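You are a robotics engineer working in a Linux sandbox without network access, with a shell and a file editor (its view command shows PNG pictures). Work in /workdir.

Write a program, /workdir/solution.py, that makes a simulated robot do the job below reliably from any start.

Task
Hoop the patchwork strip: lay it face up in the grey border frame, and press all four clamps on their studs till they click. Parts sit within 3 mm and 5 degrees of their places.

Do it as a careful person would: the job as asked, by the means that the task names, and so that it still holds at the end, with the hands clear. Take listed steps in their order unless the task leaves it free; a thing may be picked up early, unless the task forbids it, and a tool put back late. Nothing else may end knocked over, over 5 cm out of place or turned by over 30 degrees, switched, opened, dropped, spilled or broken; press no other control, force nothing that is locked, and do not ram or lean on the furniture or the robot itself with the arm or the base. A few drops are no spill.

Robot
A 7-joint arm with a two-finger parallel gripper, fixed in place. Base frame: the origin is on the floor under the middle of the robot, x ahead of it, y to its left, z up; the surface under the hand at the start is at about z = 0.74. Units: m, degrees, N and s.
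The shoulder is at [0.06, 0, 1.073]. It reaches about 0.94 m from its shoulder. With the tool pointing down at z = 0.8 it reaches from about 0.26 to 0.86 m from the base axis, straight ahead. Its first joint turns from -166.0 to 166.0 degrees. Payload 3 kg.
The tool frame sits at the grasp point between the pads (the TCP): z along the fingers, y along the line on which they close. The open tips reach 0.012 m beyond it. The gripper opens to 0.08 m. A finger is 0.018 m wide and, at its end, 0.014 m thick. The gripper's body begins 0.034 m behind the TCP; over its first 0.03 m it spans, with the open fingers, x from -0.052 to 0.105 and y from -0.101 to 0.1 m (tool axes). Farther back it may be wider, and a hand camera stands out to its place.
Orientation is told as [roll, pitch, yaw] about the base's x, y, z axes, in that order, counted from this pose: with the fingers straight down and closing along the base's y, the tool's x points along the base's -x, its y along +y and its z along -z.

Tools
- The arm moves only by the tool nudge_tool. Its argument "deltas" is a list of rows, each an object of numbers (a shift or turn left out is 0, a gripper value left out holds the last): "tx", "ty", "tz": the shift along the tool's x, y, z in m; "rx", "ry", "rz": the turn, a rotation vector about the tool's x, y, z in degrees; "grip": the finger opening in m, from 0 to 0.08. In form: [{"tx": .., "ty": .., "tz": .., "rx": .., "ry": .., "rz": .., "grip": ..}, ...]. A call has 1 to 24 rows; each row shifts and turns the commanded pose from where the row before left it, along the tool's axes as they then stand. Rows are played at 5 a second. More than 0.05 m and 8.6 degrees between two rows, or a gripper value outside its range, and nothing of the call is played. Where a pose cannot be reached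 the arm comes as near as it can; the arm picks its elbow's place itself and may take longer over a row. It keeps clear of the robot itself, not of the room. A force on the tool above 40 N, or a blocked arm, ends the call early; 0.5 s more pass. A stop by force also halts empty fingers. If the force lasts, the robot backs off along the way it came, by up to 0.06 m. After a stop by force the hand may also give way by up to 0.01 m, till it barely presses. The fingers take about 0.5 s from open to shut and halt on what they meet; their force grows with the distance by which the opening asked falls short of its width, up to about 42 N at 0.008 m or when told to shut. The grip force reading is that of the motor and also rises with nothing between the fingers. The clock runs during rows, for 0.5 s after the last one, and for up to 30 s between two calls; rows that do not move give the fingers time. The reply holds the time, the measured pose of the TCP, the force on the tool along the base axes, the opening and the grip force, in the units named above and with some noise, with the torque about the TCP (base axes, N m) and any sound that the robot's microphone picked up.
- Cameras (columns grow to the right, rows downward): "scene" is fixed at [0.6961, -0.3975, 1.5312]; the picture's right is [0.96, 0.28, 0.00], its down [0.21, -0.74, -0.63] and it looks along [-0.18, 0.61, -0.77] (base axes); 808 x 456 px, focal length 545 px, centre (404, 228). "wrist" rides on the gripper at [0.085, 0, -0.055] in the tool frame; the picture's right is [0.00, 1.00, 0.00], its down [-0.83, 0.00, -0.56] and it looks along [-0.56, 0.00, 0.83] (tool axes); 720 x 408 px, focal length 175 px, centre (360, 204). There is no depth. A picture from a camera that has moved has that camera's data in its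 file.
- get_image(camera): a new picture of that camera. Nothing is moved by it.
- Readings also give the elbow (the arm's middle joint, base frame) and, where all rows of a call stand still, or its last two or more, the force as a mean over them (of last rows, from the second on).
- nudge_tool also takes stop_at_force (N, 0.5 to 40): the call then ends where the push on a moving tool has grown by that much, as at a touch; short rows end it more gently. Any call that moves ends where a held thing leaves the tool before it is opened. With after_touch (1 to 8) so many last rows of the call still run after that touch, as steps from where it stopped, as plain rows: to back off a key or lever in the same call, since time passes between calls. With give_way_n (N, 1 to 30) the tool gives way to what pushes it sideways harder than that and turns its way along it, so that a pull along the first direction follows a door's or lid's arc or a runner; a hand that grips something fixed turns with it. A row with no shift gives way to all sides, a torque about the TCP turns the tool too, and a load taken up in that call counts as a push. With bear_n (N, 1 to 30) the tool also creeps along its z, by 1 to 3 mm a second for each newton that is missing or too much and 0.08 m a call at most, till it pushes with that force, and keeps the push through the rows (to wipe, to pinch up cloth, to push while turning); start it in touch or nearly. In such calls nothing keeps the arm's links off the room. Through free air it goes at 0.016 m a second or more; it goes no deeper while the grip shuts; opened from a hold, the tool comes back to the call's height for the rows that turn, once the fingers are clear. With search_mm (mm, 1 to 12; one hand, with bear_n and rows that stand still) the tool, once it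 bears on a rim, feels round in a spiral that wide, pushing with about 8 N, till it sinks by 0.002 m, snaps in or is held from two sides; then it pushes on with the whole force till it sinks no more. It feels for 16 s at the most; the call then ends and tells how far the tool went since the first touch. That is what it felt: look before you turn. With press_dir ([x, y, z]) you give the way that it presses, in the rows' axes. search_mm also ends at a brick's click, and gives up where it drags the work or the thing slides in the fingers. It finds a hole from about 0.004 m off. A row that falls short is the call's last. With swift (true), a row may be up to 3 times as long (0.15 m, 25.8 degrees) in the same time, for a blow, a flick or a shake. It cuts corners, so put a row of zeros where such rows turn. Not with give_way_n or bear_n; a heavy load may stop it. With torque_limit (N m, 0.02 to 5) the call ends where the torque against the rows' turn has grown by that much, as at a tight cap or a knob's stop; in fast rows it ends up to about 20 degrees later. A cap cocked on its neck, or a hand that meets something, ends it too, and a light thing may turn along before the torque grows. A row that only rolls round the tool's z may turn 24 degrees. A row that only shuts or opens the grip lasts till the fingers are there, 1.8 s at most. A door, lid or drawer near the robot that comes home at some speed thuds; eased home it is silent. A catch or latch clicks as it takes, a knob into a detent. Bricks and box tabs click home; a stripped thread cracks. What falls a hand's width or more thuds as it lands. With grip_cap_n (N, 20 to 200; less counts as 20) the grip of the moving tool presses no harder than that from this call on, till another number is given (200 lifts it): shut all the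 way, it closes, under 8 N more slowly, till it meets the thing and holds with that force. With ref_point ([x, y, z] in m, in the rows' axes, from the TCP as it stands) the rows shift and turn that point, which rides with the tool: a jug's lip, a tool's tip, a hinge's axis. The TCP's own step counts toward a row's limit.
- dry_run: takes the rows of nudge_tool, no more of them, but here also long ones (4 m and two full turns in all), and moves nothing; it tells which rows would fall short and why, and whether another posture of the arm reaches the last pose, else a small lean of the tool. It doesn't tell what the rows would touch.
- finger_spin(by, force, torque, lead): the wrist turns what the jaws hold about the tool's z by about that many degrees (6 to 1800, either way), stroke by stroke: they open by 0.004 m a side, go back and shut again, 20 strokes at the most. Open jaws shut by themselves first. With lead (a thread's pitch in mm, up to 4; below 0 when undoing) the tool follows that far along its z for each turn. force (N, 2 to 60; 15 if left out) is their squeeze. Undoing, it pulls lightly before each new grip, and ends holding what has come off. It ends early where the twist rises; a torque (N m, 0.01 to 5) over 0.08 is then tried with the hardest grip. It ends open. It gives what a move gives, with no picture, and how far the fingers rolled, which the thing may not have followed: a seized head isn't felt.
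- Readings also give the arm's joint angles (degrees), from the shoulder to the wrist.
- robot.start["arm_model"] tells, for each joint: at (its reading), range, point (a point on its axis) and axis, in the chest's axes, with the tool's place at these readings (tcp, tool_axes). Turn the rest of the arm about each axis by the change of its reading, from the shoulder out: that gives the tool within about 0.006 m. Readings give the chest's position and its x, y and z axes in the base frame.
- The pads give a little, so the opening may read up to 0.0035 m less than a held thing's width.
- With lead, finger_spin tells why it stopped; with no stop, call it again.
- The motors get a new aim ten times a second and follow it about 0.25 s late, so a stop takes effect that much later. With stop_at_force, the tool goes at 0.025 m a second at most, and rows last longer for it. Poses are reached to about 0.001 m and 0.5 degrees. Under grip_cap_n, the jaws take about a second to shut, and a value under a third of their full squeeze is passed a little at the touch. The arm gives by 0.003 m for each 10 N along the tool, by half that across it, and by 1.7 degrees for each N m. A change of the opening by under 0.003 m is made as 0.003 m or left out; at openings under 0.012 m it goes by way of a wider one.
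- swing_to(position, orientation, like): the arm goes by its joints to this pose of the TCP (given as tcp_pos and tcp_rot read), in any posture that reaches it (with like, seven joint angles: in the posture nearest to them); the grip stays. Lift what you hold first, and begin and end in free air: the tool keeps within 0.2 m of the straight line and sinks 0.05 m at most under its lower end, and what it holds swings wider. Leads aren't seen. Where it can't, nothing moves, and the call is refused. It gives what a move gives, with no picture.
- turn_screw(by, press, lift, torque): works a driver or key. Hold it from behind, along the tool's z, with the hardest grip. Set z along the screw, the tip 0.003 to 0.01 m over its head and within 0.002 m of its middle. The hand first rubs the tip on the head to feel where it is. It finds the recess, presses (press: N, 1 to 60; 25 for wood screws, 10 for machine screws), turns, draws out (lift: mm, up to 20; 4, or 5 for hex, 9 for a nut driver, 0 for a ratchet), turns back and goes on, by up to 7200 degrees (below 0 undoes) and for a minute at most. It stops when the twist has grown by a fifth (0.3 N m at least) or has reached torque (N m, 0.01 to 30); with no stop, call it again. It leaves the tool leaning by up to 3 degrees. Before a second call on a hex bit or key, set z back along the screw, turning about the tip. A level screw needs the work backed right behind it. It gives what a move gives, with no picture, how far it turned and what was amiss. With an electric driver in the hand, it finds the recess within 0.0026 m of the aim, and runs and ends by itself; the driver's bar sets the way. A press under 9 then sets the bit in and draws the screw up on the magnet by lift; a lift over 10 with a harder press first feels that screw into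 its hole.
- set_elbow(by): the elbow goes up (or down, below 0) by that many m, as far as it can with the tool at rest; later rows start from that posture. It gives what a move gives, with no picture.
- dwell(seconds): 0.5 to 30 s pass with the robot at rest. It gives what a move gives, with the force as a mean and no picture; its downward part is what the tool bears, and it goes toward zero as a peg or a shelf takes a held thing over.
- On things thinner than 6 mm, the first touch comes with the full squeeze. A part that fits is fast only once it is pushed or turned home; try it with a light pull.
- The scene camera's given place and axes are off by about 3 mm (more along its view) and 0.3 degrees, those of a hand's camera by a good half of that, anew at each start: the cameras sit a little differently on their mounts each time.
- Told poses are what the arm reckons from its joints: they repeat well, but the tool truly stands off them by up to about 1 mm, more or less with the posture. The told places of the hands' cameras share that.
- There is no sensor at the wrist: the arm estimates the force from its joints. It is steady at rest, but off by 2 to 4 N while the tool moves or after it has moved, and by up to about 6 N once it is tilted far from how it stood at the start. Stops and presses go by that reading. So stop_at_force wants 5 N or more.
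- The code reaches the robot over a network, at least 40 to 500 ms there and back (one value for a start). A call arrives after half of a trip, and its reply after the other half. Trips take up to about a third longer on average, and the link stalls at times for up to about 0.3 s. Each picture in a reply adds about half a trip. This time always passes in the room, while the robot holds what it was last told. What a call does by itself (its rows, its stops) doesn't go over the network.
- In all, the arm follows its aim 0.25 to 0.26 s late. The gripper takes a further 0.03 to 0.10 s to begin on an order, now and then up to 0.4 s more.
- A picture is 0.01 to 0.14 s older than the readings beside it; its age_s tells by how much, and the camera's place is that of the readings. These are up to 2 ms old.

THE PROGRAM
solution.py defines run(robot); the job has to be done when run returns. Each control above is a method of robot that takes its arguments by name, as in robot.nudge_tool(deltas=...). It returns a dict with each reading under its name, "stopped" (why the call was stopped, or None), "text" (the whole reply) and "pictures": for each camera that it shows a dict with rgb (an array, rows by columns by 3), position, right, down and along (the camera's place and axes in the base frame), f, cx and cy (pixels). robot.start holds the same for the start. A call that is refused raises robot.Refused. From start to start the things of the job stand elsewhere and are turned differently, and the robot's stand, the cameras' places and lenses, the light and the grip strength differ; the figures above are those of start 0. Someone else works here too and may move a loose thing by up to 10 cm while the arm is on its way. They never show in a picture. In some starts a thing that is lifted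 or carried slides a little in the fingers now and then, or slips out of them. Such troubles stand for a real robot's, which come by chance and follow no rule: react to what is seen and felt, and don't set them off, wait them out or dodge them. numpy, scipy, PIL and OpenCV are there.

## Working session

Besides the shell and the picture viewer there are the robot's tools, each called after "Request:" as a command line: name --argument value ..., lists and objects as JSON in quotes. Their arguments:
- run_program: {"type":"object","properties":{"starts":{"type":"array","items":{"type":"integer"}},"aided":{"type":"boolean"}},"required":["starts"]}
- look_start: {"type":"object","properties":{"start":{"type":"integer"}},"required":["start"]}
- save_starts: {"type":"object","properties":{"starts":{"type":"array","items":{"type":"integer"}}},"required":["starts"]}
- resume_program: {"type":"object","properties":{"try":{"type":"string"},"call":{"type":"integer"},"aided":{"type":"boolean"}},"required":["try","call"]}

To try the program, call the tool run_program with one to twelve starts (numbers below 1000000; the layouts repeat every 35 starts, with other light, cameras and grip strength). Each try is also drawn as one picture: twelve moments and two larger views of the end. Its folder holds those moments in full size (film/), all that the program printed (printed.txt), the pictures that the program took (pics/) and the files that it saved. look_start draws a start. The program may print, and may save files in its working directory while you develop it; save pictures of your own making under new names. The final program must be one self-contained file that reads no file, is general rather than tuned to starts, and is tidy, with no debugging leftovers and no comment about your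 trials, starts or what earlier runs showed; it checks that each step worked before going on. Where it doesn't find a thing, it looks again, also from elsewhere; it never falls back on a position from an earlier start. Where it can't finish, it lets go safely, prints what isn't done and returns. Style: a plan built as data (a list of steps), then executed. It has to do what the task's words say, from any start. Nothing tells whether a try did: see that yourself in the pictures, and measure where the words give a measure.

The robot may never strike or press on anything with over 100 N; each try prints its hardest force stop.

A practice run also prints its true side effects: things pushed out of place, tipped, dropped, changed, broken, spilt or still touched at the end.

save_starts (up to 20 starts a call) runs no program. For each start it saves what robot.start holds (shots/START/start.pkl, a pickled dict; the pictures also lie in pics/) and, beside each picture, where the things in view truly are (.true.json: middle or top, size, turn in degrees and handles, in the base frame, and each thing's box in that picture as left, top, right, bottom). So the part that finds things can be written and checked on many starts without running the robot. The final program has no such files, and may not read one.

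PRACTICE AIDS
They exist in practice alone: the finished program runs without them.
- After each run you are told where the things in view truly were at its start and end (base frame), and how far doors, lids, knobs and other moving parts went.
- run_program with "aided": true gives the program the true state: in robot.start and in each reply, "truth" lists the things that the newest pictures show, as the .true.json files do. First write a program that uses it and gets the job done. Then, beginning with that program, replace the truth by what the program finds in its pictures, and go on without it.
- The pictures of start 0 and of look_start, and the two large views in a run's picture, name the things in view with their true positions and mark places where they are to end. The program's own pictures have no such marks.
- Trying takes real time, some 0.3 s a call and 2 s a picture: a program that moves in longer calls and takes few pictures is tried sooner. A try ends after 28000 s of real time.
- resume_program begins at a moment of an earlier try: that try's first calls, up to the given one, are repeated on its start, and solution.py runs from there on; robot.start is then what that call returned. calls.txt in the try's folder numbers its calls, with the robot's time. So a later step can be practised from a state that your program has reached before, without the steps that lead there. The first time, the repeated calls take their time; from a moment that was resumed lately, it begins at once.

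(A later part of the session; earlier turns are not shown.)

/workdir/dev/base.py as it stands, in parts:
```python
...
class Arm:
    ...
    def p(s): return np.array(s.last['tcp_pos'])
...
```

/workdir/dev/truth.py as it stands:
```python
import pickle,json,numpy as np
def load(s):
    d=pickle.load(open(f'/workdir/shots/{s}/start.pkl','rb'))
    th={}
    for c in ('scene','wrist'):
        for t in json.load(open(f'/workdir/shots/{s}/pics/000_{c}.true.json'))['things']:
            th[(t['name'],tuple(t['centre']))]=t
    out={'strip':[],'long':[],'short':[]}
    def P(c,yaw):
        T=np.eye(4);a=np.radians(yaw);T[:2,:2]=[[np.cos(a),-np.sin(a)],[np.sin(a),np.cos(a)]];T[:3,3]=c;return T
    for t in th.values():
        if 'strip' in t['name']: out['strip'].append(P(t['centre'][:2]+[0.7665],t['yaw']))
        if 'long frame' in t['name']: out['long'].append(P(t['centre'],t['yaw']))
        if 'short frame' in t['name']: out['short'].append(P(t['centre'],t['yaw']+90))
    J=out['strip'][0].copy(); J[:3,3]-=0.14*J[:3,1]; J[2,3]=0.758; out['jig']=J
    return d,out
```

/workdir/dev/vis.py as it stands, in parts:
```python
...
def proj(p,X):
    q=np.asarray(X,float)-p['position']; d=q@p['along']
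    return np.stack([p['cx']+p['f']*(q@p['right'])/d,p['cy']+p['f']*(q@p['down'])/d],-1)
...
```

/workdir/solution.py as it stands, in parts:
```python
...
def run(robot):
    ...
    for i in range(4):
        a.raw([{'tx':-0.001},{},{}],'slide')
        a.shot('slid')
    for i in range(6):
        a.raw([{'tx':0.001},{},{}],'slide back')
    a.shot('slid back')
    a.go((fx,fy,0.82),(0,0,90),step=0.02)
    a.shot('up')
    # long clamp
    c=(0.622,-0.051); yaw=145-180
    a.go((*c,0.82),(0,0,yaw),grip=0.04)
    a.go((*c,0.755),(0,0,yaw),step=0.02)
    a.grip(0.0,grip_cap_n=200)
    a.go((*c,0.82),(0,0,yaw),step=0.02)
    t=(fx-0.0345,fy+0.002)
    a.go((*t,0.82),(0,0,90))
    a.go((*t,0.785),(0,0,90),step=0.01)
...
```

View /workdir/dev/a.png

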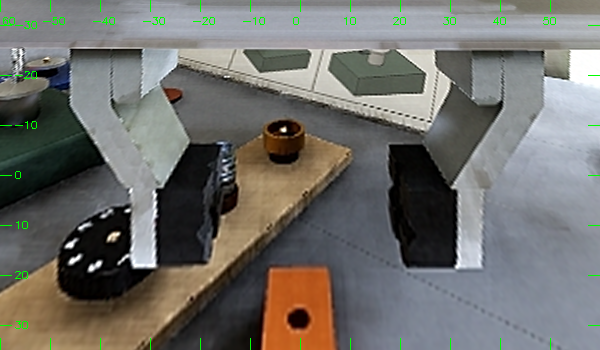

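```bash
cd /workdir; mkdir -p src; cat > src/1_geometry.py <<'E'
"""Hoop a patchwork strip: lay it in the border frame and snap the four clamps on.

The scene camera shows roughly where things are.  The hand camera then measures each part
before it is taken, and again in the fingers together with the frame before it is put down.
Poses are 4 x 4 matrices in the base frame; a part's x runs along it and its z points up.
The jig's origin is the middle of the frame's top, with y toward the strip's rest.
"""
import itertools
from collections import namedtuple

import cv2
import numpy as np
from scipy.spatial.transform import Rotation

MM = 0.001
UP = np.array([0.0, 0.0, 1.0])


# ---------------------------------------------------------------------------- geometry

def pose(x=0.0, y=0.0, z=0.0, yaw=0.0, pitch=0.0, roll=0.0):
    out = np.eye(4)
    out[:3, :3] = Rotation.from_euler("xyz", [roll, pitch, yaw], degrees=True).as_matrix()
    out[:3, 3] = x, y, z
    return out


def twists(steps):
    """Poses from rows of (shift, rotation vector in degrees)."""
    steps = np.atleast_2d(steps)
    out = np.tile(np.eye(4), (len(steps), 1, 1))
    out[:, :3, :3] = Rotation.from_rotvec(steps[:, 3:], degrees=True).as_matrix()
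    out[:, :3, 3] = steps[:, :3]
    return out


def step_between(a, b):
    """The shift and rotation vector that lead from pose a to pose b, in a's axes."""
    step = np.linalg.inv(a) @ b
    return np.r_[step[:3, 3], Rotation.from_matrix(step[:3, :3]).as_rotvec(degrees=True)]


def placed(poses, points):
    return points @ np.swapaxes(poses[..., :3, :3], -1, -2) + poses[..., None, :3, 3]


def shifted(start, by):
    out = start.copy()
    out[..., :3, 3] += by
    return out


def at_height(start, z):
    return shifted(start, UP * (z - start[2, 3]))


def yaw_of(part):
    return np.degrees(np.arctan2(part[1, 0], part[0, 0]))


def tilt_of(part):
    return np.degrees(np.arccos(min(1.0, abs(part[2, 2]))))


def apart(a, b):
    return np.linalg.norm(a[:2, 3] - b[:2, 3])


def grid(*axes):
    return np.array(list(itertools.product(*axes)), float)


class Box(namedtuple("Box", "pose half")):
    @classmethod
    def spanning(cls, xs, ys, zs):
        ends = np.array([xs, ys, zs]) * MM
        return cls(pose(*ends.mean(1)), np.abs(ends[:, 1] - ends[:, 0]) / 2)

    def moved(self, by):
        return Box(by @ self.pose, self.half)

    def corners(self):
        return placed(self.pose, grid(*[(-1, 1)] * 3) * self.half)

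    def edge_points(self, spacing):
        unit = grid(*[np.linspace(-1, 1, int(2 * h / spacing) + 2) for h in self.half])
        return placed(self.pose, unit[(np.abs(unit) == 1).sum(1) >= 2] * self.half)

    def distance(self, points):
        """Signed distance of points from the box."""
        beyond = np.abs((points - self.pose[:3, 3]) @ self.pose[:3, :3]) - self.half
        return np.linalg.norm(np.maximum(beyond, 0), axis=-1) + np.minimum(beyond.max(-1), 0)


# ---------------------------------------------------------------------------- the workplace

TABLE_Z = 0.740
FRAME_Z = TABLE_Z + 18 * MM
STUD_HEIGHT = 8 * MM

BOARD = Box.spanning((-125, 125), (-72, 188), (-18, -9))
FRAME = Box.spanning((-100, 100), (-48, 48), (-9, 0))
STOPS = [Box.spanning((-70, 70), (49 * s, 58 * s), (-9, -2)) for s in (1, -1)] + [
    Box.spanning((101 * s, 110 * s), (-30, 30), (-9, -2)) for s in (1, -1)]
STUDS = [Box.spanning((x - 3, x + 3), (y - 3, y + 3), (0, 8))
         for x, y in np.r_[grid((-40, 40), (-34.5, 34.5)), grid((-87, 87), (-11, 11))]]
RESTS = [Box.spanning((37 * s, 47 * s), (120, 160), (-9, 7)) for s in (1, -1)]
STRIP_REST = pose(0, 140 * MM, 8.5 * MM)
# The neighbouring job's parts and its leaning instruction card, and the railing behind the bench.
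KEEP_OUT = [Box.spanning((297, 365), (-70, 160), (-18, 20)),
            Box.spanning((430, 700), (-80, 170), (-18, 90)),
            Box.spanning((0, 450), (0, 250), (0, 370)).moved(pose(0.255, 0.207, -0.018, roll=-23)),
            Box.spanning((255, 700), (207, 420), (-18, 0)),
            Box.spanning((-900, 900), (410, 600), (-18, 500))]

FINGERTIP = 12 * MM
PALM = Box.spanning((-52, 40), (-101, 101), (-130, -34))
HAND_BULK = [PALM, Box.spanning((40, 107), (-30, 30), (-100, -33)),
             Box.spanning((-90, 90), (-90, 90), (-300, -110))]


def fingers(gap):
    """Both fingers at an opening, in the tool's frame: tips, flaring middles and roots."""
    inner = gap / MM / 2
    return [Box.spanning((-9, 9), (s * inner, s * (inner + thick)), zs) for s in (1, -1)
            for thick, zs in ((14.5, (-5, 12)), (21, (-13, -5)), (27, (-34, -13)))]

E
cat > src/2_vision.py <<'E'

# ---------------------------------------------------------------------------- how things look

WHITE, BLUE, RED = (0.92, 0.90, 0.84), (0.17, 0.24, 0.48), (0.70, 0.21, 0.19)
TEAL, YELLOW = (0.17, 0.43, 0.47), (0.86, 0.73, 0.27)
WOOD, BROWN, DARK_GREY, GREY = (0.84, 0.73, 0.53), (0.36, 0.22, 0.14), (0.31, 0.32, 0.34), (0.55,) * 3


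def opponent(rgb):
    """Colours as brightness and two stressed colour differences."""
    mix = np.array([[0.3, 1.5, 0], [0.3, -1.5, 1.2], [0.3, 0, -1.2]], np.float32)
    return np.asarray(rgb, np.float32) @ mix


def ramp(value, low, high):
    return np.clip((value - low) / (high - low), 0, 1)


def line(start, end, face=UP, other_face=-UP, spacing=2.5 * MM):
    """Edge samples as (point, direction, normals of the two faces that meet there)."""
    start, end = np.array(start), np.array(end)
    length = np.linalg.norm(end - start)
    count = max(2, round(length / spacing))
    return [(start + (end - start) * (i + 0.5) / count, (end - start) / length, face, other_face)
            for i in range(count)]


def circle(x, y, z, radius):
    turns = np.linspace(0, 2 * np.pi, 20, endpoint=False)
    return [((x + radius * c, y + radius * s, z), (-s, c, 0), UP, -UP)
            for c, s in zip(np.cos(turns), np.sin(turns))]


def box_lines(box):
    samples, axes = [], np.eye(3)
    for along, (s, t) in itertools.product(range(3), grid((-1, 1), (-1, 1))):
        a, b = s * axes[along - 1], t * axes[along - 2]
        middle, half = box.pose[:3, 3] + (a + b) * box.half, axes[along] * (box.half - MM)
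        samples += line(middle - half, middle + half, a, b)
    return samples


class Model:
    """A thing's looks: spots with the colour that they should show, and edges."""
    layer = "colour"

    def paint(self, eyes):
        return self.colours[None]

    def outline(self, eye):
        """Printed lines and the edges that bound the thing, seen from a place in its own frame."""
        points, directions, face, other_face = np.swapaxes(self.edges, 0, 1)
        shown = (((eye - points) * face).sum(1) > 0) != (((eye - points) * other_face).sum(1) > 0)
        return points[shown], directions[shown]


class Jig(Model):
    key, threshold = "wood", 0.6

    def __init__(self):
        spots = np.r_[grid(np.linspace(-140, 140, 15), np.linspace(-87, 203, 15), [-18]),
                      grid(np.linspace(-105, 105, 15), np.linspace(-54, 54, 9), [-18])] * MM
        colours = np.tile(GREY, (len(spots), 1))
        window = Box.spanning((-72, 72), (-20, 20), (-10, -9))
        for box, colour in [(BOARD, WOOD), *[(s, BROWN) for s in STOPS], (FRAME, DARK_GREY), (window, WOOD)]:
            inside = (np.abs(spots - box.pose[:3, 3]) <= box.half)[:, :2].all(1)
            spots[inside, 2], colours[inside] = box.pose[2, 3] + box.half[2], colour
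        bare = (np.abs(spots - STRIP_REST[:3, 3])[:, :2] > (0.095, 0.04)).any(1)
        self.spots, self.colours = spots[bare], opponent(colours[bare])
        self.key_spots = spots[bare & (colours == WOOD).all(1)]
        # Only beside its corners does the frame stand out against the wood.
        edges = np.array(box_lines(FRAME))
        x, y = np.abs(edges[:, 0, :2].T) / MM
        self.edges = edges[((x > 73) & (x < 95)) | ((y > 32) & (y < 43))]


class Strip(Model):
    name, key, threshold = "strip", "yellow", 0.7
    box = Box.spanning((-80, 80), (-27.5, 27.5), (-1.5, 1.5))

    def __init__(self):
        length, _, top = self.box.half
        patch, border = length / 3, 19.8 * MM
        self.spots = grid(np.linspace(-0.077, 0.077, 30), np.linspace(-0.024, 0.024, 9), [top])
        x, y = np.abs(self.spots[:, :2].T)
        colours = np.array([YELLOW, TEAL, RED])[(x // patch).astype(int)]
        colours[y > border * (x % patch) / patch] = WHITE
        colours[y > border] = BLUE
        self.colours, self.key_spots = opponent(colours), self.spots[(colours == YELLOW).all(1)]
        edges = []
        for side in (border, -border):
            edges += line((-length, side, top), (length, side, top))
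            for end, n in grid((patch, -patch), range(3)):
                edges += line((end * n, 0, top), (end * (n + 1), side, top))[1:-1]
                if n < 2:
                    edges += line((end * (n + 1), 0, top), (end * (n + 1), side, top))[1:-1]
        self.edges = np.array(edges)


class Clamp(Model):
    threshold = 0.72

    def __init__(self, name, layer, size, holes=()):
        self.name, self.layer, self.key = name, layer, layer
        self.box = Box(np.eye(4), np.array(size) * MM / 2)
        half = self.box.half
        self.holes = grid(np.array(holes) * MM, [0], [half[2]]).reshape(-1, 3)
        self.key_spots = grid(np.linspace(-0.9, 0.9, 9), (-0.6, 0, 0.6), [1]) * half
        rims = [Box(np.eye(4), half + (grow, grow, 0)).edge_points(0.012) for grow in (-1.5 * MM, 2 * MM, 5 * MM)]
        self.spots = np.vstack([self.key_spots, *rims])
        self.edges = np.array(box_lines(self.box) + [e for h in self.holes for e in circle(*h, 3.5 * MM)])

    def paint(self, eyes):
        """1 where the line of sight through a spot meets the clamp, else 0."""
        rays = self.spots - eyes[:, None]
        with np.errstate(divide="ignore", invalid="ignore"):
            a, b = [(s * self.box.half - eyes[:, None]) / rays for s in (-1, 1)]
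        return (np.minimum(a, b).max(-1) <= np.maximum(a, b).min(-1))[..., None].astype(np.float32)


JIG, STRIP = Jig(), Strip()
LONG = Clamp("long clamp", "orange", (120, 22, 14), holes=(-40, 40))
SHORT = Clamp("short clamp", "teal", (42, 22, 14), holes=(-11, 11))


# ---------------------------------------------------------------------------- pictures

Fit = namedtuple("Fit", "pose support")


class View:
    """One picture with its camera; whatever lies behind the blocking boxes is left out."""

    def __init__(self, picture, correction=0.0, blockers=()):
        self.axes = np.column_stack([picture[k] for k in ("right", "down", "along")])
        self.eye = np.asarray(picture["position"], float) + correction
        self.focal, self.centre = picture["f"], np.array([picture["cx"], picture["cy"]]) - 0.5
        self.random = np.random.default_rng(0)
        self.layers = self.colour_layers(np.asarray(picture["rgb"], np.float32) / 255)
        self.clear = np.ones(self.layers["orange"].shape, np.uint8)
        for box in blockers:
            self.block(box)

    @staticmethod
    def colour_layers(rgb):
        high, low = rgb.max(2), rgb.min(2)
        greys = rgb[(high - low < 0.2 * high) & (high > 0.25) & (high < 0.9)]
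        if len(greys):
            cast = np.median(greys / greys.mean(1, keepdims=True), axis=0)
            rgb = rgb / cast
        r, g, b = np.moveaxis(rgb, 2, 0)
        warm, golden = (r - g) / (r + g + 0.02), (g - b) / (g + b + 0.02)
        return {"colour": opponent(rgb),
                "orange": ramp(warm, 0.03, 0.28) * ramp(r, 0.3, 0.55) * ramp(golden, 0.03, 0.12),
                "teal": ramp((g - r - 0.5 * np.abs(g - b)) / (g + r + 0.05), 0.04, 0.3),
                "yellow": ramp(golden, 0.2, 0.4) * ramp(-warm, -0.16, -0.1) * ramp(r, 0.3, 0.5),
                "wood": ramp(golden, 0.04, 0.12) * ramp(-warm, -0.16, -0.1) * ramp(warm, -0.01, 0.02)}

    def block(self, box):
        points = Box(box.pose, box.half + 1.5 * MM).edge_points(0.005)
        points = points[(points - self.eye) @ self.axes[:, 2] > 5 * MM]
        if len(points) > 2:
            cv2.fillConvexPoly(self.clear, cv2.convexHull(self.pixels(points).astype(np.int32)), 0)

    def pixels(self, points):
        seen = (points - self.eye) @ self.axes
        return self.centre + self.focal * seen[..., :2] / np.maximum(seen[..., 2:], 1e-3)

    def sample(self, layer, pixels):
        values = cv2.remap(self.layers[layer], pixels.astype(np.float32), None, cv2.INTER_LINEAR)
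        return values.reshape(*pixels.shape[:2], -1)

    def shows(self, pixels):
        return cv2.remap(self.clear, pixels.astype(np.float32), None, cv2.INTER_NEAREST) > 0

    def likeness(self, model, poses):
        """For each pose, how well the picture correlates with the model's paint."""
        scores = []
        for batch in np.array_split(poses, len(poses) // 500 + 1):
            pixels = self.pixels(placed(batch, model.spots))
            weight = self.shows(pixels)[..., None].astype(np.float32)
            count = weight.sum(1, keepdims=True) + 1e-3
            eyes = np.einsum("nji,nj->ni", batch[:, :3, :3], self.eye - batch[:, :3, 3])
            got, want = [weight * (v - (weight * v).sum(1, keepdims=True) / count)
                         for v in (self.sample(model.layer, pixels), model.paint(eyes))]
            count = count.ravel()
            spread = ((got ** 2).sum((1, 2)) + 0.004 * count) * (want ** 2).sum((1, 2))
            scores.append((got * want).sum((1, 2)) / np.sqrt(spread + 1e-6)
                          * np.minimum(1, count / (0.7 * len(model.spots))))
        return np.concatenate(scores)

    def climb(self, model, starts, spread, depth=0.0, rounds=12, tries=40):
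        """Improve poses by ever smaller random steps, in their own axes and along the line of sight."""
        best = np.array(starts)
        for scale in np.geomspace(1, 0.06, rounds):
            noise = self.random.normal(size=(len(best), tries, 7)) * scale
            noise[:, 0] = 0
            trials = best[:, None] @ twists(noise[..., :6].reshape(-1, 6) * spread).reshape(-1, tries, 4, 4)
            sight = self.eye - trials[..., :3, 3]
            trials = shifted(trials, sight / sight[..., 2:] * noise[..., 6:] * depth)
            scores = self.likeness(model, trials.reshape(-1, 4, 4)).reshape(-1, tries)
            best = trials[np.arange(len(best)), scores.argmax(1)]
        order = np.argsort(-scores.max(1))
        return best[order], scores.max(1)[order]

    def search(self, model, height, allowed, seeds=2500, keep=10):
        """Level poses at a height that look like the model, with their scores, the best first."""
        rows, columns = np.nonzero((self.layers[model.key] > 0.3) & (self.clear > 0))
        rays = np.c_[(np.c_[columns, rows] - self.centre) / self.focal, np.ones(len(rows))] @ self.axes.T
        rays = rays[rays[:, 2] < -0.2 * np.linalg.norm(rays, axis=1)]
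        points = self.eye + rays * (height + model.key_spots[0, 2] - self.eye[2]) / rays[:, 2:]
        points = points[allowed(points)]
        if not len(points):
            return []
        # Thin them to an even grid, so that near things get no more seeds than far ones.
        points = points[np.unique(np.round(points[:, :2] / (3 * MM)), axis=0, return_index=True)[1]]
        poses = twists(np.c_[np.zeros((seeds, 5)), self.random.uniform(-180, 180, seeds)])
        anchors = np.einsum("nij,nj->ni", poses[:, :3, :3], self.random.choice(model.key_spots, seeds))
        poses[:, :3, 3] = self.random.choice(points, seeds) - anchors
        size = np.abs(model.spots[:, 0]).max()
        starts = []
        for candidate in poses[np.argsort(-self.likeness(model, poses))[:seeds // 8]]:
            if len(starts) < keep and all(apart(candidate, s) > size / 3 for s in starts):
                starts.append(candidate)
        found = []
        for candidate, score in zip(*self.climb(model, starts, (size / 6, size / 8, 0, 0, 0, 14))):
            if allowed(candidate[None, :3, 3])[0] and all(apart(candidate, f) > size / 3 for f, _ in found):
                found.append((candidate, score))
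        return found

    def edge_pixels(self, model, at, reach):
        """For the model's edges in view: points, normals in the picture, the edge found, its strength."""
        points, directions = model.outline(placed(np.linalg.inv(at), self.eye[None])[0])
        pixels = self.pixels(placed(at, points))
        tangents = self.pixels(placed(at, points + 1e-4 * directions)) - pixels
        tangents /= np.linalg.norm(tangents, axis=1, keepdims=True) + 1e-12
        normals = tangents[:, ::-1] * (1, -1)
        offsets = np.arange(-reach, reach + 0.01, 0.25)
        across = pixels[:, None] + normals[:, None] * offsets[:, None]
        change = 0
        for layer in {"colour", model.layer}:
            change = change + (sum(s * self.sample(layer, across + (0.7 * s * normals + t * tangents)[:, None])
                                   for s in (-1, 1) for t in (-0.8, 0, 0.8)) ** 2).sum(-1)
        change = np.sqrt(change) / 3
        peak = np.clip((change * np.exp(-0.5 * (offsets / reach) ** 2)).argmax(1), 0, len(offsets) - 1)
        near = np.abs(np.arange(len(offsets)) - peak[:, None]) <= 4
        height = (change * near).max(1)
        hump = np.maximum(change - 0.6 * height[:, None], 0) * near + 1e-9
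        found = pixels + normals * ((hump * offsets).sum(1) / hump.sum(1))[:, None]
        shown = self.shows(across).all(1)
        return points[shown], normals[shown], found[shown], height[shown]

    def fit(self, model, start, spread, prior=None):
        """Snap the model's edges to the picture's; the pose may leave the prior by about the spread."""
        at, stiffness = start, np.diag(1 / np.square(spread))
        nudges = twists(np.diag([1e-5] * 3 + [1e-2] * 3))
        for reach in (4, 3, 2, 2):
            points, normals, found, strength = self.edge_pixels(model, at, reach)
            if len(points) < 12:
                return Fit(start, 0.0)
            for _ in range(3):
                pixels = self.pixels(placed(at, points))
                miss = ((found - pixels) * normals).sum(1)
                slopes = ((self.pixels(placed(at @ nudges, points)) - pixels) * normals).sum(2).T
                slopes /= [1e-5] * 3 + [1e-2] * 3
                weight = 2 * ramp(strength, 0.03, 0.25) / (1 + (4 * miss / reach) ** 2)
                pull = stiffness @ step_between(start if prior is None else prior, at)
                normal = slopes.T * weight @ slopes + stiffness
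                at = at @ twists(np.linalg.solve(normal, slopes.T * weight @ miss - pull))[0]
        return Fit(at, np.mean((np.abs(miss) < 0.8) & (strength > 0.05)))

E
cat > dev/t_scene.py <<'E'
import sys,time; sys.path.insert(0,'/workdir/dev')
exec(open('/workdir/src/1_geometry.py').read()+open('/workdir/src/2_vision.py').read())
from truth import load
def err(A,B,sym=180):
    d=step_between(B,A); y=(yaw_of(A)-yaw_of(B)+sym/2)%sym-sym/2
    return f'{apart(A,B)*1e3:.0f}mm,{y:.0f}d'
for s in range(35):
    d,o=load(s); t=time.time()
    for cam in sys.argv[1:]:
        v=View(d['pictures'][cam])
        reach=lambda p:(np.hypot(p[:,0],p[:,1])<1.05)&(np.hypot(p[:,0],p[:,1])>0.3)
        J=v.search(JIG,FRAME_Z,reach,seeds=12000,keep=20)
        out=f'{s} {cam} jig '+' '.join(f'{sc:.2f}({err(T,o["jig"],360)})' for T,sc in J[:2])
        near=lambda p:np.linalg.norm(p[:,:2]-o['jig'][:2,3],axis=1)<0.45
        for m,k,z in((STRIP,'strip',.7665),(LONG,'long',.747),(SHORT,'short',.747)):
            F=v.search(m,z,near)
            out+=f' | {k} '+' '.join(f'{sc:.2f}'+(lambda B:f'({err(T,B)})' if apart(T,B)<.02 else '(X)')(min(o[k],key=lambda B:apart(T,B))) for T,sc in F[:len(o[k])+1])
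        print(out,f'{time.time()-t:.1f}s',flush=True)
E
python3 dev/t_scene.py scene
```

```text
0 scene jig 0.85(6mm,0d) 0.31(1095mm,-129d) | strip 0.95(4mm,-0d) 0.28(X) | long 0.79(3mm,-0d) 0.68(4mm,1d) 0.62(X) | short 0.92(3mm,4d) 0.88(5mm,2d) 0.56(X) 1.6s
1 scene jig 0.88(6mm,-1d) 0.36(445mm,-6d) | strip 0.95(7mm,0d) 0.35(X) | long 0.82(6mm,-1d) 0.80(3mm,0d) 0.54(X) | short 0.96(5mm,1d) 0.95(7mm,0d) 0.56(X) 1.4s
2 scene jig 0.92(2mm,1d) 0.39(453mm,16d) | strip 0.94(1mm,0d) 0.33(X) | long 0.94(2mm,1d) 0.91(3mm,-1d) 0.74(X) | short 0.97(2mm,0d) 0.96(1mm,0d) 0.55(X) 1.5s
3 scene jig 0.80(4mm,1d) 0.31(944mm,-128d) | strip 0.94(3mm,0d) 0.27(X) | long 0.76(4mm,-0d) 0.73(2mm,-1d) 0.62(X) | short 0.93(1mm,-0d) 0.78(4mm,8d) 0.43(X) 1.4s
4 scene jig 0.88(14mm,0d) 0.36(1590mm,-9d) | strip 0.95(14mm,0d) 0.32(X) | long 0.92(12mm,-0d) 0.91(15mm,1d) 0.70(X) | short 0.98(10mm,-1d) 0.95(16mm,-2d) 0.59(X) 1.4s
5 scene jig 0.86(8mm,-0d) 0.38(1003mm,-48d) | strip 0.96(9mm,0d) 0.30(X) | long 0.76(13mm,-0d) 0.72(10mm,1d) 0.55(X) | short 0.96(10mm,1d) 0.96(8mm,2d) 0.55(X) 1.4s
6 scene jig 0.87(0mm,-0d) 0.38(859mm,28d) | strip 0.94(1mm,-0d) 0.26(X) | long 0.73(2mm,1d) 0.71(8mm,-0d) 0.52(X) | short 0.97(0mm,-3d) 0.88(2mm,-4d) 0.50(X) 1.5s
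7 scene jig 0.78(14mm,0d) 0.30(91mm,0d) | strip 0.94(13mm,1d) 0.31(X) | long 0.74(X) 0.59(X) 0.54(X) | short 0.98(13mm,1d) 0.93(18mm,-1d) 0.48(X) 1.4s
8 scene jig 0.71(2mm,1d) 0.36(117mm,114d) | strip 0.95(1mm,0d) 0.31(X) | long 0.72(4mm,1d) 0.63(3mm,-2d) 0.49(X) | short 0.93(2mm,-1d) 0.88(2mm,0d) 0.72(11mm,0d) 1.4s
9 scene jig 0.87(3mm,0d) 0.39(828mm,-8d) | strip 0.93(3mm,0d) 0.30(X) | long 0.92(3mm,-0d) 0.88(2mm,0d) 0.71(X) | short 0.94(2mm,1d) 0.93(2mm,-1d) 0.54(X) 1.4s
10 scene jig 0.84(2mm,0d) 0.33(777mm,2d) | strip 0.96(4mm,-0d) 0.32(X) | long 0.74(6mm,3d) 0.74(8mm,-1d) 0.55(X) | short 0.94(4mm,-1d) 0.93(5mm,2d) 0.48(X) 1.4s
11 scene jig 0.87(4mm,-0d) 0.34(997mm,-1d) | strip 0.93(4mm,-0d) 0.35(X) | long 0.84(5mm,1d) 0.73(5mm,-1d) 0.54(X) | short 0.90(4mm,-0d) 0.79(3mm,-2d) 0.48(7mm,89d) 1.4s
12 scene jig 0.86(6mm,0d) 0.35(473mm,-2d) | strip 0.94(7mm,0d) 0.31(X) | long 0.89(10mm,1d) 0.89(7mm,0d) 0.63(X) | short 0.98(7mm,0d) 0.94(9mm,1d) 0.58(X) 1.4s
13 scene jig 0.84(10mm,-0d) 0.36(452mm,0d) | strip 0.92(11mm,0d) 0.29(X) | long 0.94(9mm,1d) 0.78(12mm,-0d) 0.68(X) | short 0.95(10mm,-2d) 0.92(13mm,2d) 0.58(X) 1.4s
14 scene jig 0.89(4mm,-0d) 0.30(658mm,-1d) | strip 0.94(2mm,0d) 0.32(X) | long 0.92(1mm,0d) 0.82(3mm,-0d) 0.68(X) | short 0.97(3mm,1d) 0.95(1mm,1d) 0.57(X) 1.4s
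15 scene jig 0.87(4mm,-1d) 0.36(1185mm,-23d) | strip 0.97(4mm,-0d) 0.32(X) | long 0.86(4mm,1d) 0.75(8mm,0d) 0.62(X) | short 0.95(5mm,-1d) 0.93(5mm,-1d) 0.60(X) 1.5s
16 scene jig 0.88(6mm,0d) 0.37(750mm,170d) | strip 0.94(9mm,0d) 0.28(X) | long 0.85(14mm,-0d) 0.63(8mm,0d) 0.53(X) | short 0.96(11mm,0d) 0.94(9mm,3d) 0.53(X) 1.4s
17 scene jig 0.86(8mm,1d) 0.35(458mm,-4d) | strip 0.94(7mm,-0d) 0.35(X) | long 0.88(7mm,-1d) 0.81(10mm,-2d) 0.52(X) | short 0.96(5mm,-1d) 0.96(8mm,2d) 0.50(X) 1.3s
18 scene jig 0.89(10mm,0d) 0.36(576mm,-89d) | strip 0.93(9mm,0d) 0.31(X) | long 0.88(12mm,0d) 0.83(13mm,0d) 0.67(13mm,0d) | short 0.94(11mm,-2d) 0.93(11mm,-1d) 0.58(X) 1.3s
19 scene jig 0.84(1mm,1d) 0.33(442mm,8d) | strip 0.95(1mm,-0d) 0.29(X) | long 0.93(1mm,-0d) 0.90(4mm,-1d) 0.70(X) | short 0.94(1mm,-0d) 0.93(3mm,-1d) 0.51(X) 1.4s
20 scene jig 0.83(7mm,0d) 0.36(990mm,12d) | strip 0.90(8mm,-0d) 0.30(X) | long 0.89(3mm,-1d) 0.73(3mm,0d) 0.70(X) | short 0.94(7mm,1d) 0.93(5mm,1d) 0.53(X) 1.4s
21 scene jig 0.91(4mm,0d) 0.34(453mm,3d) | strip 0.93(4mm,0d) 0.30(X) | long 0.84(7mm,-0d) 0.83(11mm,-1d) 0.54(X) | short 0.96(4mm,1d) 0.93(3mm,-0d) 0.56(X) 1.4s
22 scene jig 0.72(5mm,180d) 0.36(727mm,-172d) | strip 0.93(5mm,-0d) 0.33(X) | long 0.88(3mm,-1d) 0.70(6mm,-0d) 0.50(X) | short 0.97(5mm,-2d) 0.96(5mm,0d) 0.51(10mm,-86d) 1.4s
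23 scene jig 0.81(5mm,1d) 0.31(94mm,1d) | strip 0.94(4mm,0d) 0.33(X) | long 0.86(X) 0.86(X) 0.72(X) | short 0.95(4mm,-1d) 0.89(5mm,-3d) 0.59(X) 1.3s
24 scene jig 0.86(7mm,0d) 0.29(964mm,-142d) | strip 0.96(8mm,0d) 0.28(X) | long 0.69(12mm,1d) 0.69(X) 0.68(7mm,1d) | short 0.97(7mm,1d) 0.92(9mm,4d) 0.51(X) 1.4s
25 scene jig 0.86(12mm,1d) 0.43(1283mm,-97d) | strip 0.96(12mm,0d) 0.29(X) | long 0.82(10mm,-0d) 0.70(13mm,0d) 0.61(X) | short 0.93(12mm,6d) 0.90(12mm,3d) 0.52(X) 1.4s
26 scene jig 0.54(8mm,178d) 0.32(965mm,20d) | strip 0.97(6mm,-0d) 0.30(X) | long 0.66(6mm,0d) 0.65(9mm,1d) 0.56(X) | short 0.92(7mm,-5d) 0.92(8mm,-1d) 0.48(X) 1.4s
27 scene jig 0.79(5mm,1d) 0.33(1068mm,39d) | strip 0.97(8mm,0d) 0.28(X) | long 0.88(8mm,0d) 0.68(13mm,1d) 0.63(X) | short 0.97(5mm,2d) 0.69(7mm,-0d) 0.51(13mm,-68d) 1.3s
28 scene jig 0.85(2mm,-0d) 0.34(1077mm,-145d) | strip 0.96(1mm,0d) 0.32(X) | long 0.83(2mm,-1d) 0.72(4mm,-0d) 0.70(X) | short 0.95(1mm,1d) 0.92(2mm,2d) 0.51(X) 1.5s
29 scene jig 0.76(9mm,0d) 0.31(689mm,-176d) | strip 0.91(9mm,0d) 0.32(X) | long 0.82(4mm,0d) 0.75(6mm,0d) 0.51(X) | short 0.97(6mm,-1d) 0.95(8mm,3d) 0.59(X) 1.4s
30 scene jig 0.93(3mm,0d) 0.36(873mm,150d) | strip 0.96(2mm,0d) 0.32(X) | long 0.92(4mm,-0d) 0.86(4mm,-1d) 0.56(X) | short 0.96(2mm,1d) 0.92(4mm,-0d) 0.53(X) 1.7s
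31 scene jig 0.85(4mm,0d) 0.39(1134mm,152d) | strip 0.96(1mm,0d) 0.29(X) | long 0.91(5mm,0d) 0.90(1mm,-0d) 0.68(18mm,1d) | short 0.99(1mm,-1d) 0.86(2mm,1d) 0.62(X) 1.5s
32 scene jig 0.84(8mm,-1d) 0.34(687mm,-1d) | strip 0.92(8mm,0d) 0.30(X) | long 0.78(5mm,1d) 0.75(6mm,0d) 0.56(X) | short 0.93(8mm,4d) 0.90(9mm,-4d) 0.58(X) 1.6s
33 scene jig 0.90(5mm,-0d) 0.34(1270mm,-41d) | strip 0.95(5mm,0d) 0.32(X) | long 0.92(9mm,-0d) 0.82(10mm,-1d) 0.59(X) | short 0.97(5mm,-0d) 0.94(8mm,-4d) 0.53(X) 1.4s
34 scene jig 0.75(6mm,-0d) 0.39(996mm,7d) | strip 0.92(3mm,-0d) 0.31(X) | long 0.89(2mm,-1d) 0.75(3mm,0d) 0.71(X) | short 0.96(2mm,-4d) 0.87(3mm,-1d) 0.55(X) 1.5s
```

```bash
cd /workdir; ls; ls dev src; cat src/1_geometry.py
```

```text
dev
pics
runs
shots
solution.py
src
start0
dev:
a.png
b.png
base.py
m0.png
m12.png
m18.png
m24.png
m30.png
m6.png
mont.py
pr.sh
show.py
t_scene.py
truth.py
vis.py

src:
1_geometry.py
2_vision.py
"""Hoop a patchwork strip: lay it in the border frame and snap the four clamps on.

The scene camera shows roughly where things are.  The hand camera then measures each part
before it is taken, and again in the fingers together with the frame before it is put down.
Poses are 4 x 4 matrices in the base frame; a part's x runs along it and its z points up.
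The jig's origin is the middle of the frame's top, with y toward the strip's rest.
"""
import itertools
from collections import namedtuple

import cv2
import numpy as np
from scipy.spatial.transform import Rotation

MM = 0.001
UP = np.array([0.0, 0.0, 1.0])


# ---------------------------------------------------------------------------- geometry

def pose(x=0.0, y=0.0, z=0.0, yaw=0.0, pitch=0.0, roll=0.0):
    out = np.eye(4)
    out[:3, :3] = Rotation.from_euler("xyz", [roll, pitch, yaw], degrees=True).as_matrix()
    out[:3, 3] = x, y, z
    return out


def twists(steps):
    """Poses from rows of (shift, rotation vector in degrees)."""
    steps = np.atleast_2d(steps)
    out = np.tile(np.eye(4), (len(steps), 1, 1))
    out[:, :3, :3] = Rotation.from_rotvec(steps[:, 3:], degrees=True).as_matrix()
    out[:, :3, 3] = steps[:, :3]
    return out


def step_between(a, b):
    """The shift and rotation vector that lead from pose a to pose b, in a's axes."""
    step = np.linalg.inv(a) @ b
    return np.r_[step[:3, 3], Rotation.from_matrix(step[:3, :3]).as_rotvec(degrees=True)]


def placed(poses, points):
    return points @ np.swapaxes(poses[..., :3, :3], -1, -2) + poses[..., None, :3, 3]


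def shifted(start, by):
    out = start.copy()
    out[..., :3, 3] += by
    return out


def at_height(start, z):
    return shifted(start, UP * (z - start[2, 3]))


def yaw_of(part):
    return np.degrees(np.arctan2(part[1, 0], part[0, 0]))


def tilt_of(part):
    return np.degrees(np.arccos(min(1.0, abs(part[2, 2]))))


def apart(a, b):
    return np.linalg.norm(a[:2, 3] - b[:2, 3])


def grid(*axes):
    return np.array(list(itertools.product(*axes)), float)


class Box(namedtuple("Box", "pose half")):
    @classmethod
    def spanning(cls, xs, ys, zs):
        ends = np.array([xs, ys, zs]) * MM
        return cls(pose(*ends.mean(1)), np.abs(ends[:, 1] - ends[:, 0]) / 2)

    def moved(self, by):
        return Box(by @ self.pose, self.half)

    def corners(self):
        return placed(self.pose, grid(*[(-1, 1)] * 3) * self.half)

    def edge_points(self, spacing):
        unit = grid(*[np.linspace(-1, 1, int(2 * h / spacing) + 2) for h in self.half])
        return placed(self.pose, unit[(np.abs(unit) == 1).sum(1) >= 2] * self.half)

    def distance(self, points):
        """Signed distance of points from the box."""
        beyond = np.abs((points - self.pose[:3, 3]) @ self.pose[:3, :3]) - self.half
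        return np.linalg.norm(np.maximum(beyond, 0), axis=-1) + np.minimum(beyond.max(-1), 0)


# ---------------------------------------------------------------------------- the workplace

TABLE_Z = 0.740
FRAME_Z = TABLE_Z + 18 * MM
STUD_HEIGHT = 8 * MM

BOARD = Box.spanning((-125, 125), (-72, 188), (-18, -9))
FRAME = Box.spanning((-100, 100), (-48, 48), (-9, 0))
STOPS = [Box.spanning((-70, 70), (49 * s, 58 * s), (-9, -2)) for s in (1, -1)] + [
    Box.spanning((101 * s, 110 * s), (-30, 30), (-9, -2)) for s in (1, -1)]
STUDS = [Box.spanning((x - 3, x + 3), (y - 3, y + 3), (0, 8))
         for x, y in np.r_[grid((-40, 40), (-34.5, 34.5)), grid((-87, 87), (-11, 11))]]
RESTS = [Box.spanning((37 * s, 47 * s), (120, 160), (-9, 7)) for s in (1, -1)]
STRIP_REST = pose(0, 140 * MM, 8.5 * MM)
# The neighbouring job's parts and its leaning instruction card, and the railing behind the bench.
KEEP_OUT = [Box.spanning((297, 365), (-70, 160), (-18, 20)),
            Box.spanning((430, 700), (-80, 170), (-18, 90)),
            Box.spanning((0, 450), (0, 250), (0, 370)).moved(pose(0.255, 0.207, -0.018, roll=-23)),
            Box.spanning((255, 700), (207, 420), (-18, 0)),
            Box.spanning((-900, 900), (410, 600), (-18, 500))]

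FINGERTIP = 12 * MM
PALM = Box.spanning((-52, 40), (-101, 101), (-130, -34))
HAND_BULK = [PALM, Box.spanning((40, 107), (-30, 30), (-100, -33)),
             Box.spanning((-90, 90), (-90, 90), (-300, -110))]


def fingers(gap):
    """Both fingers at an opening, in the tool's frame: tips, flaring middles and roots."""
    inner = gap / MM / 2
    return [Box.spanning((-9, 9), (s * inner, s * (inner + thick)), zs) for s in (1, -1)
            for thick, zs in ((14.5, (-5, 12)), (21, (-13, -5)), (27, (-34, -13)))]
```

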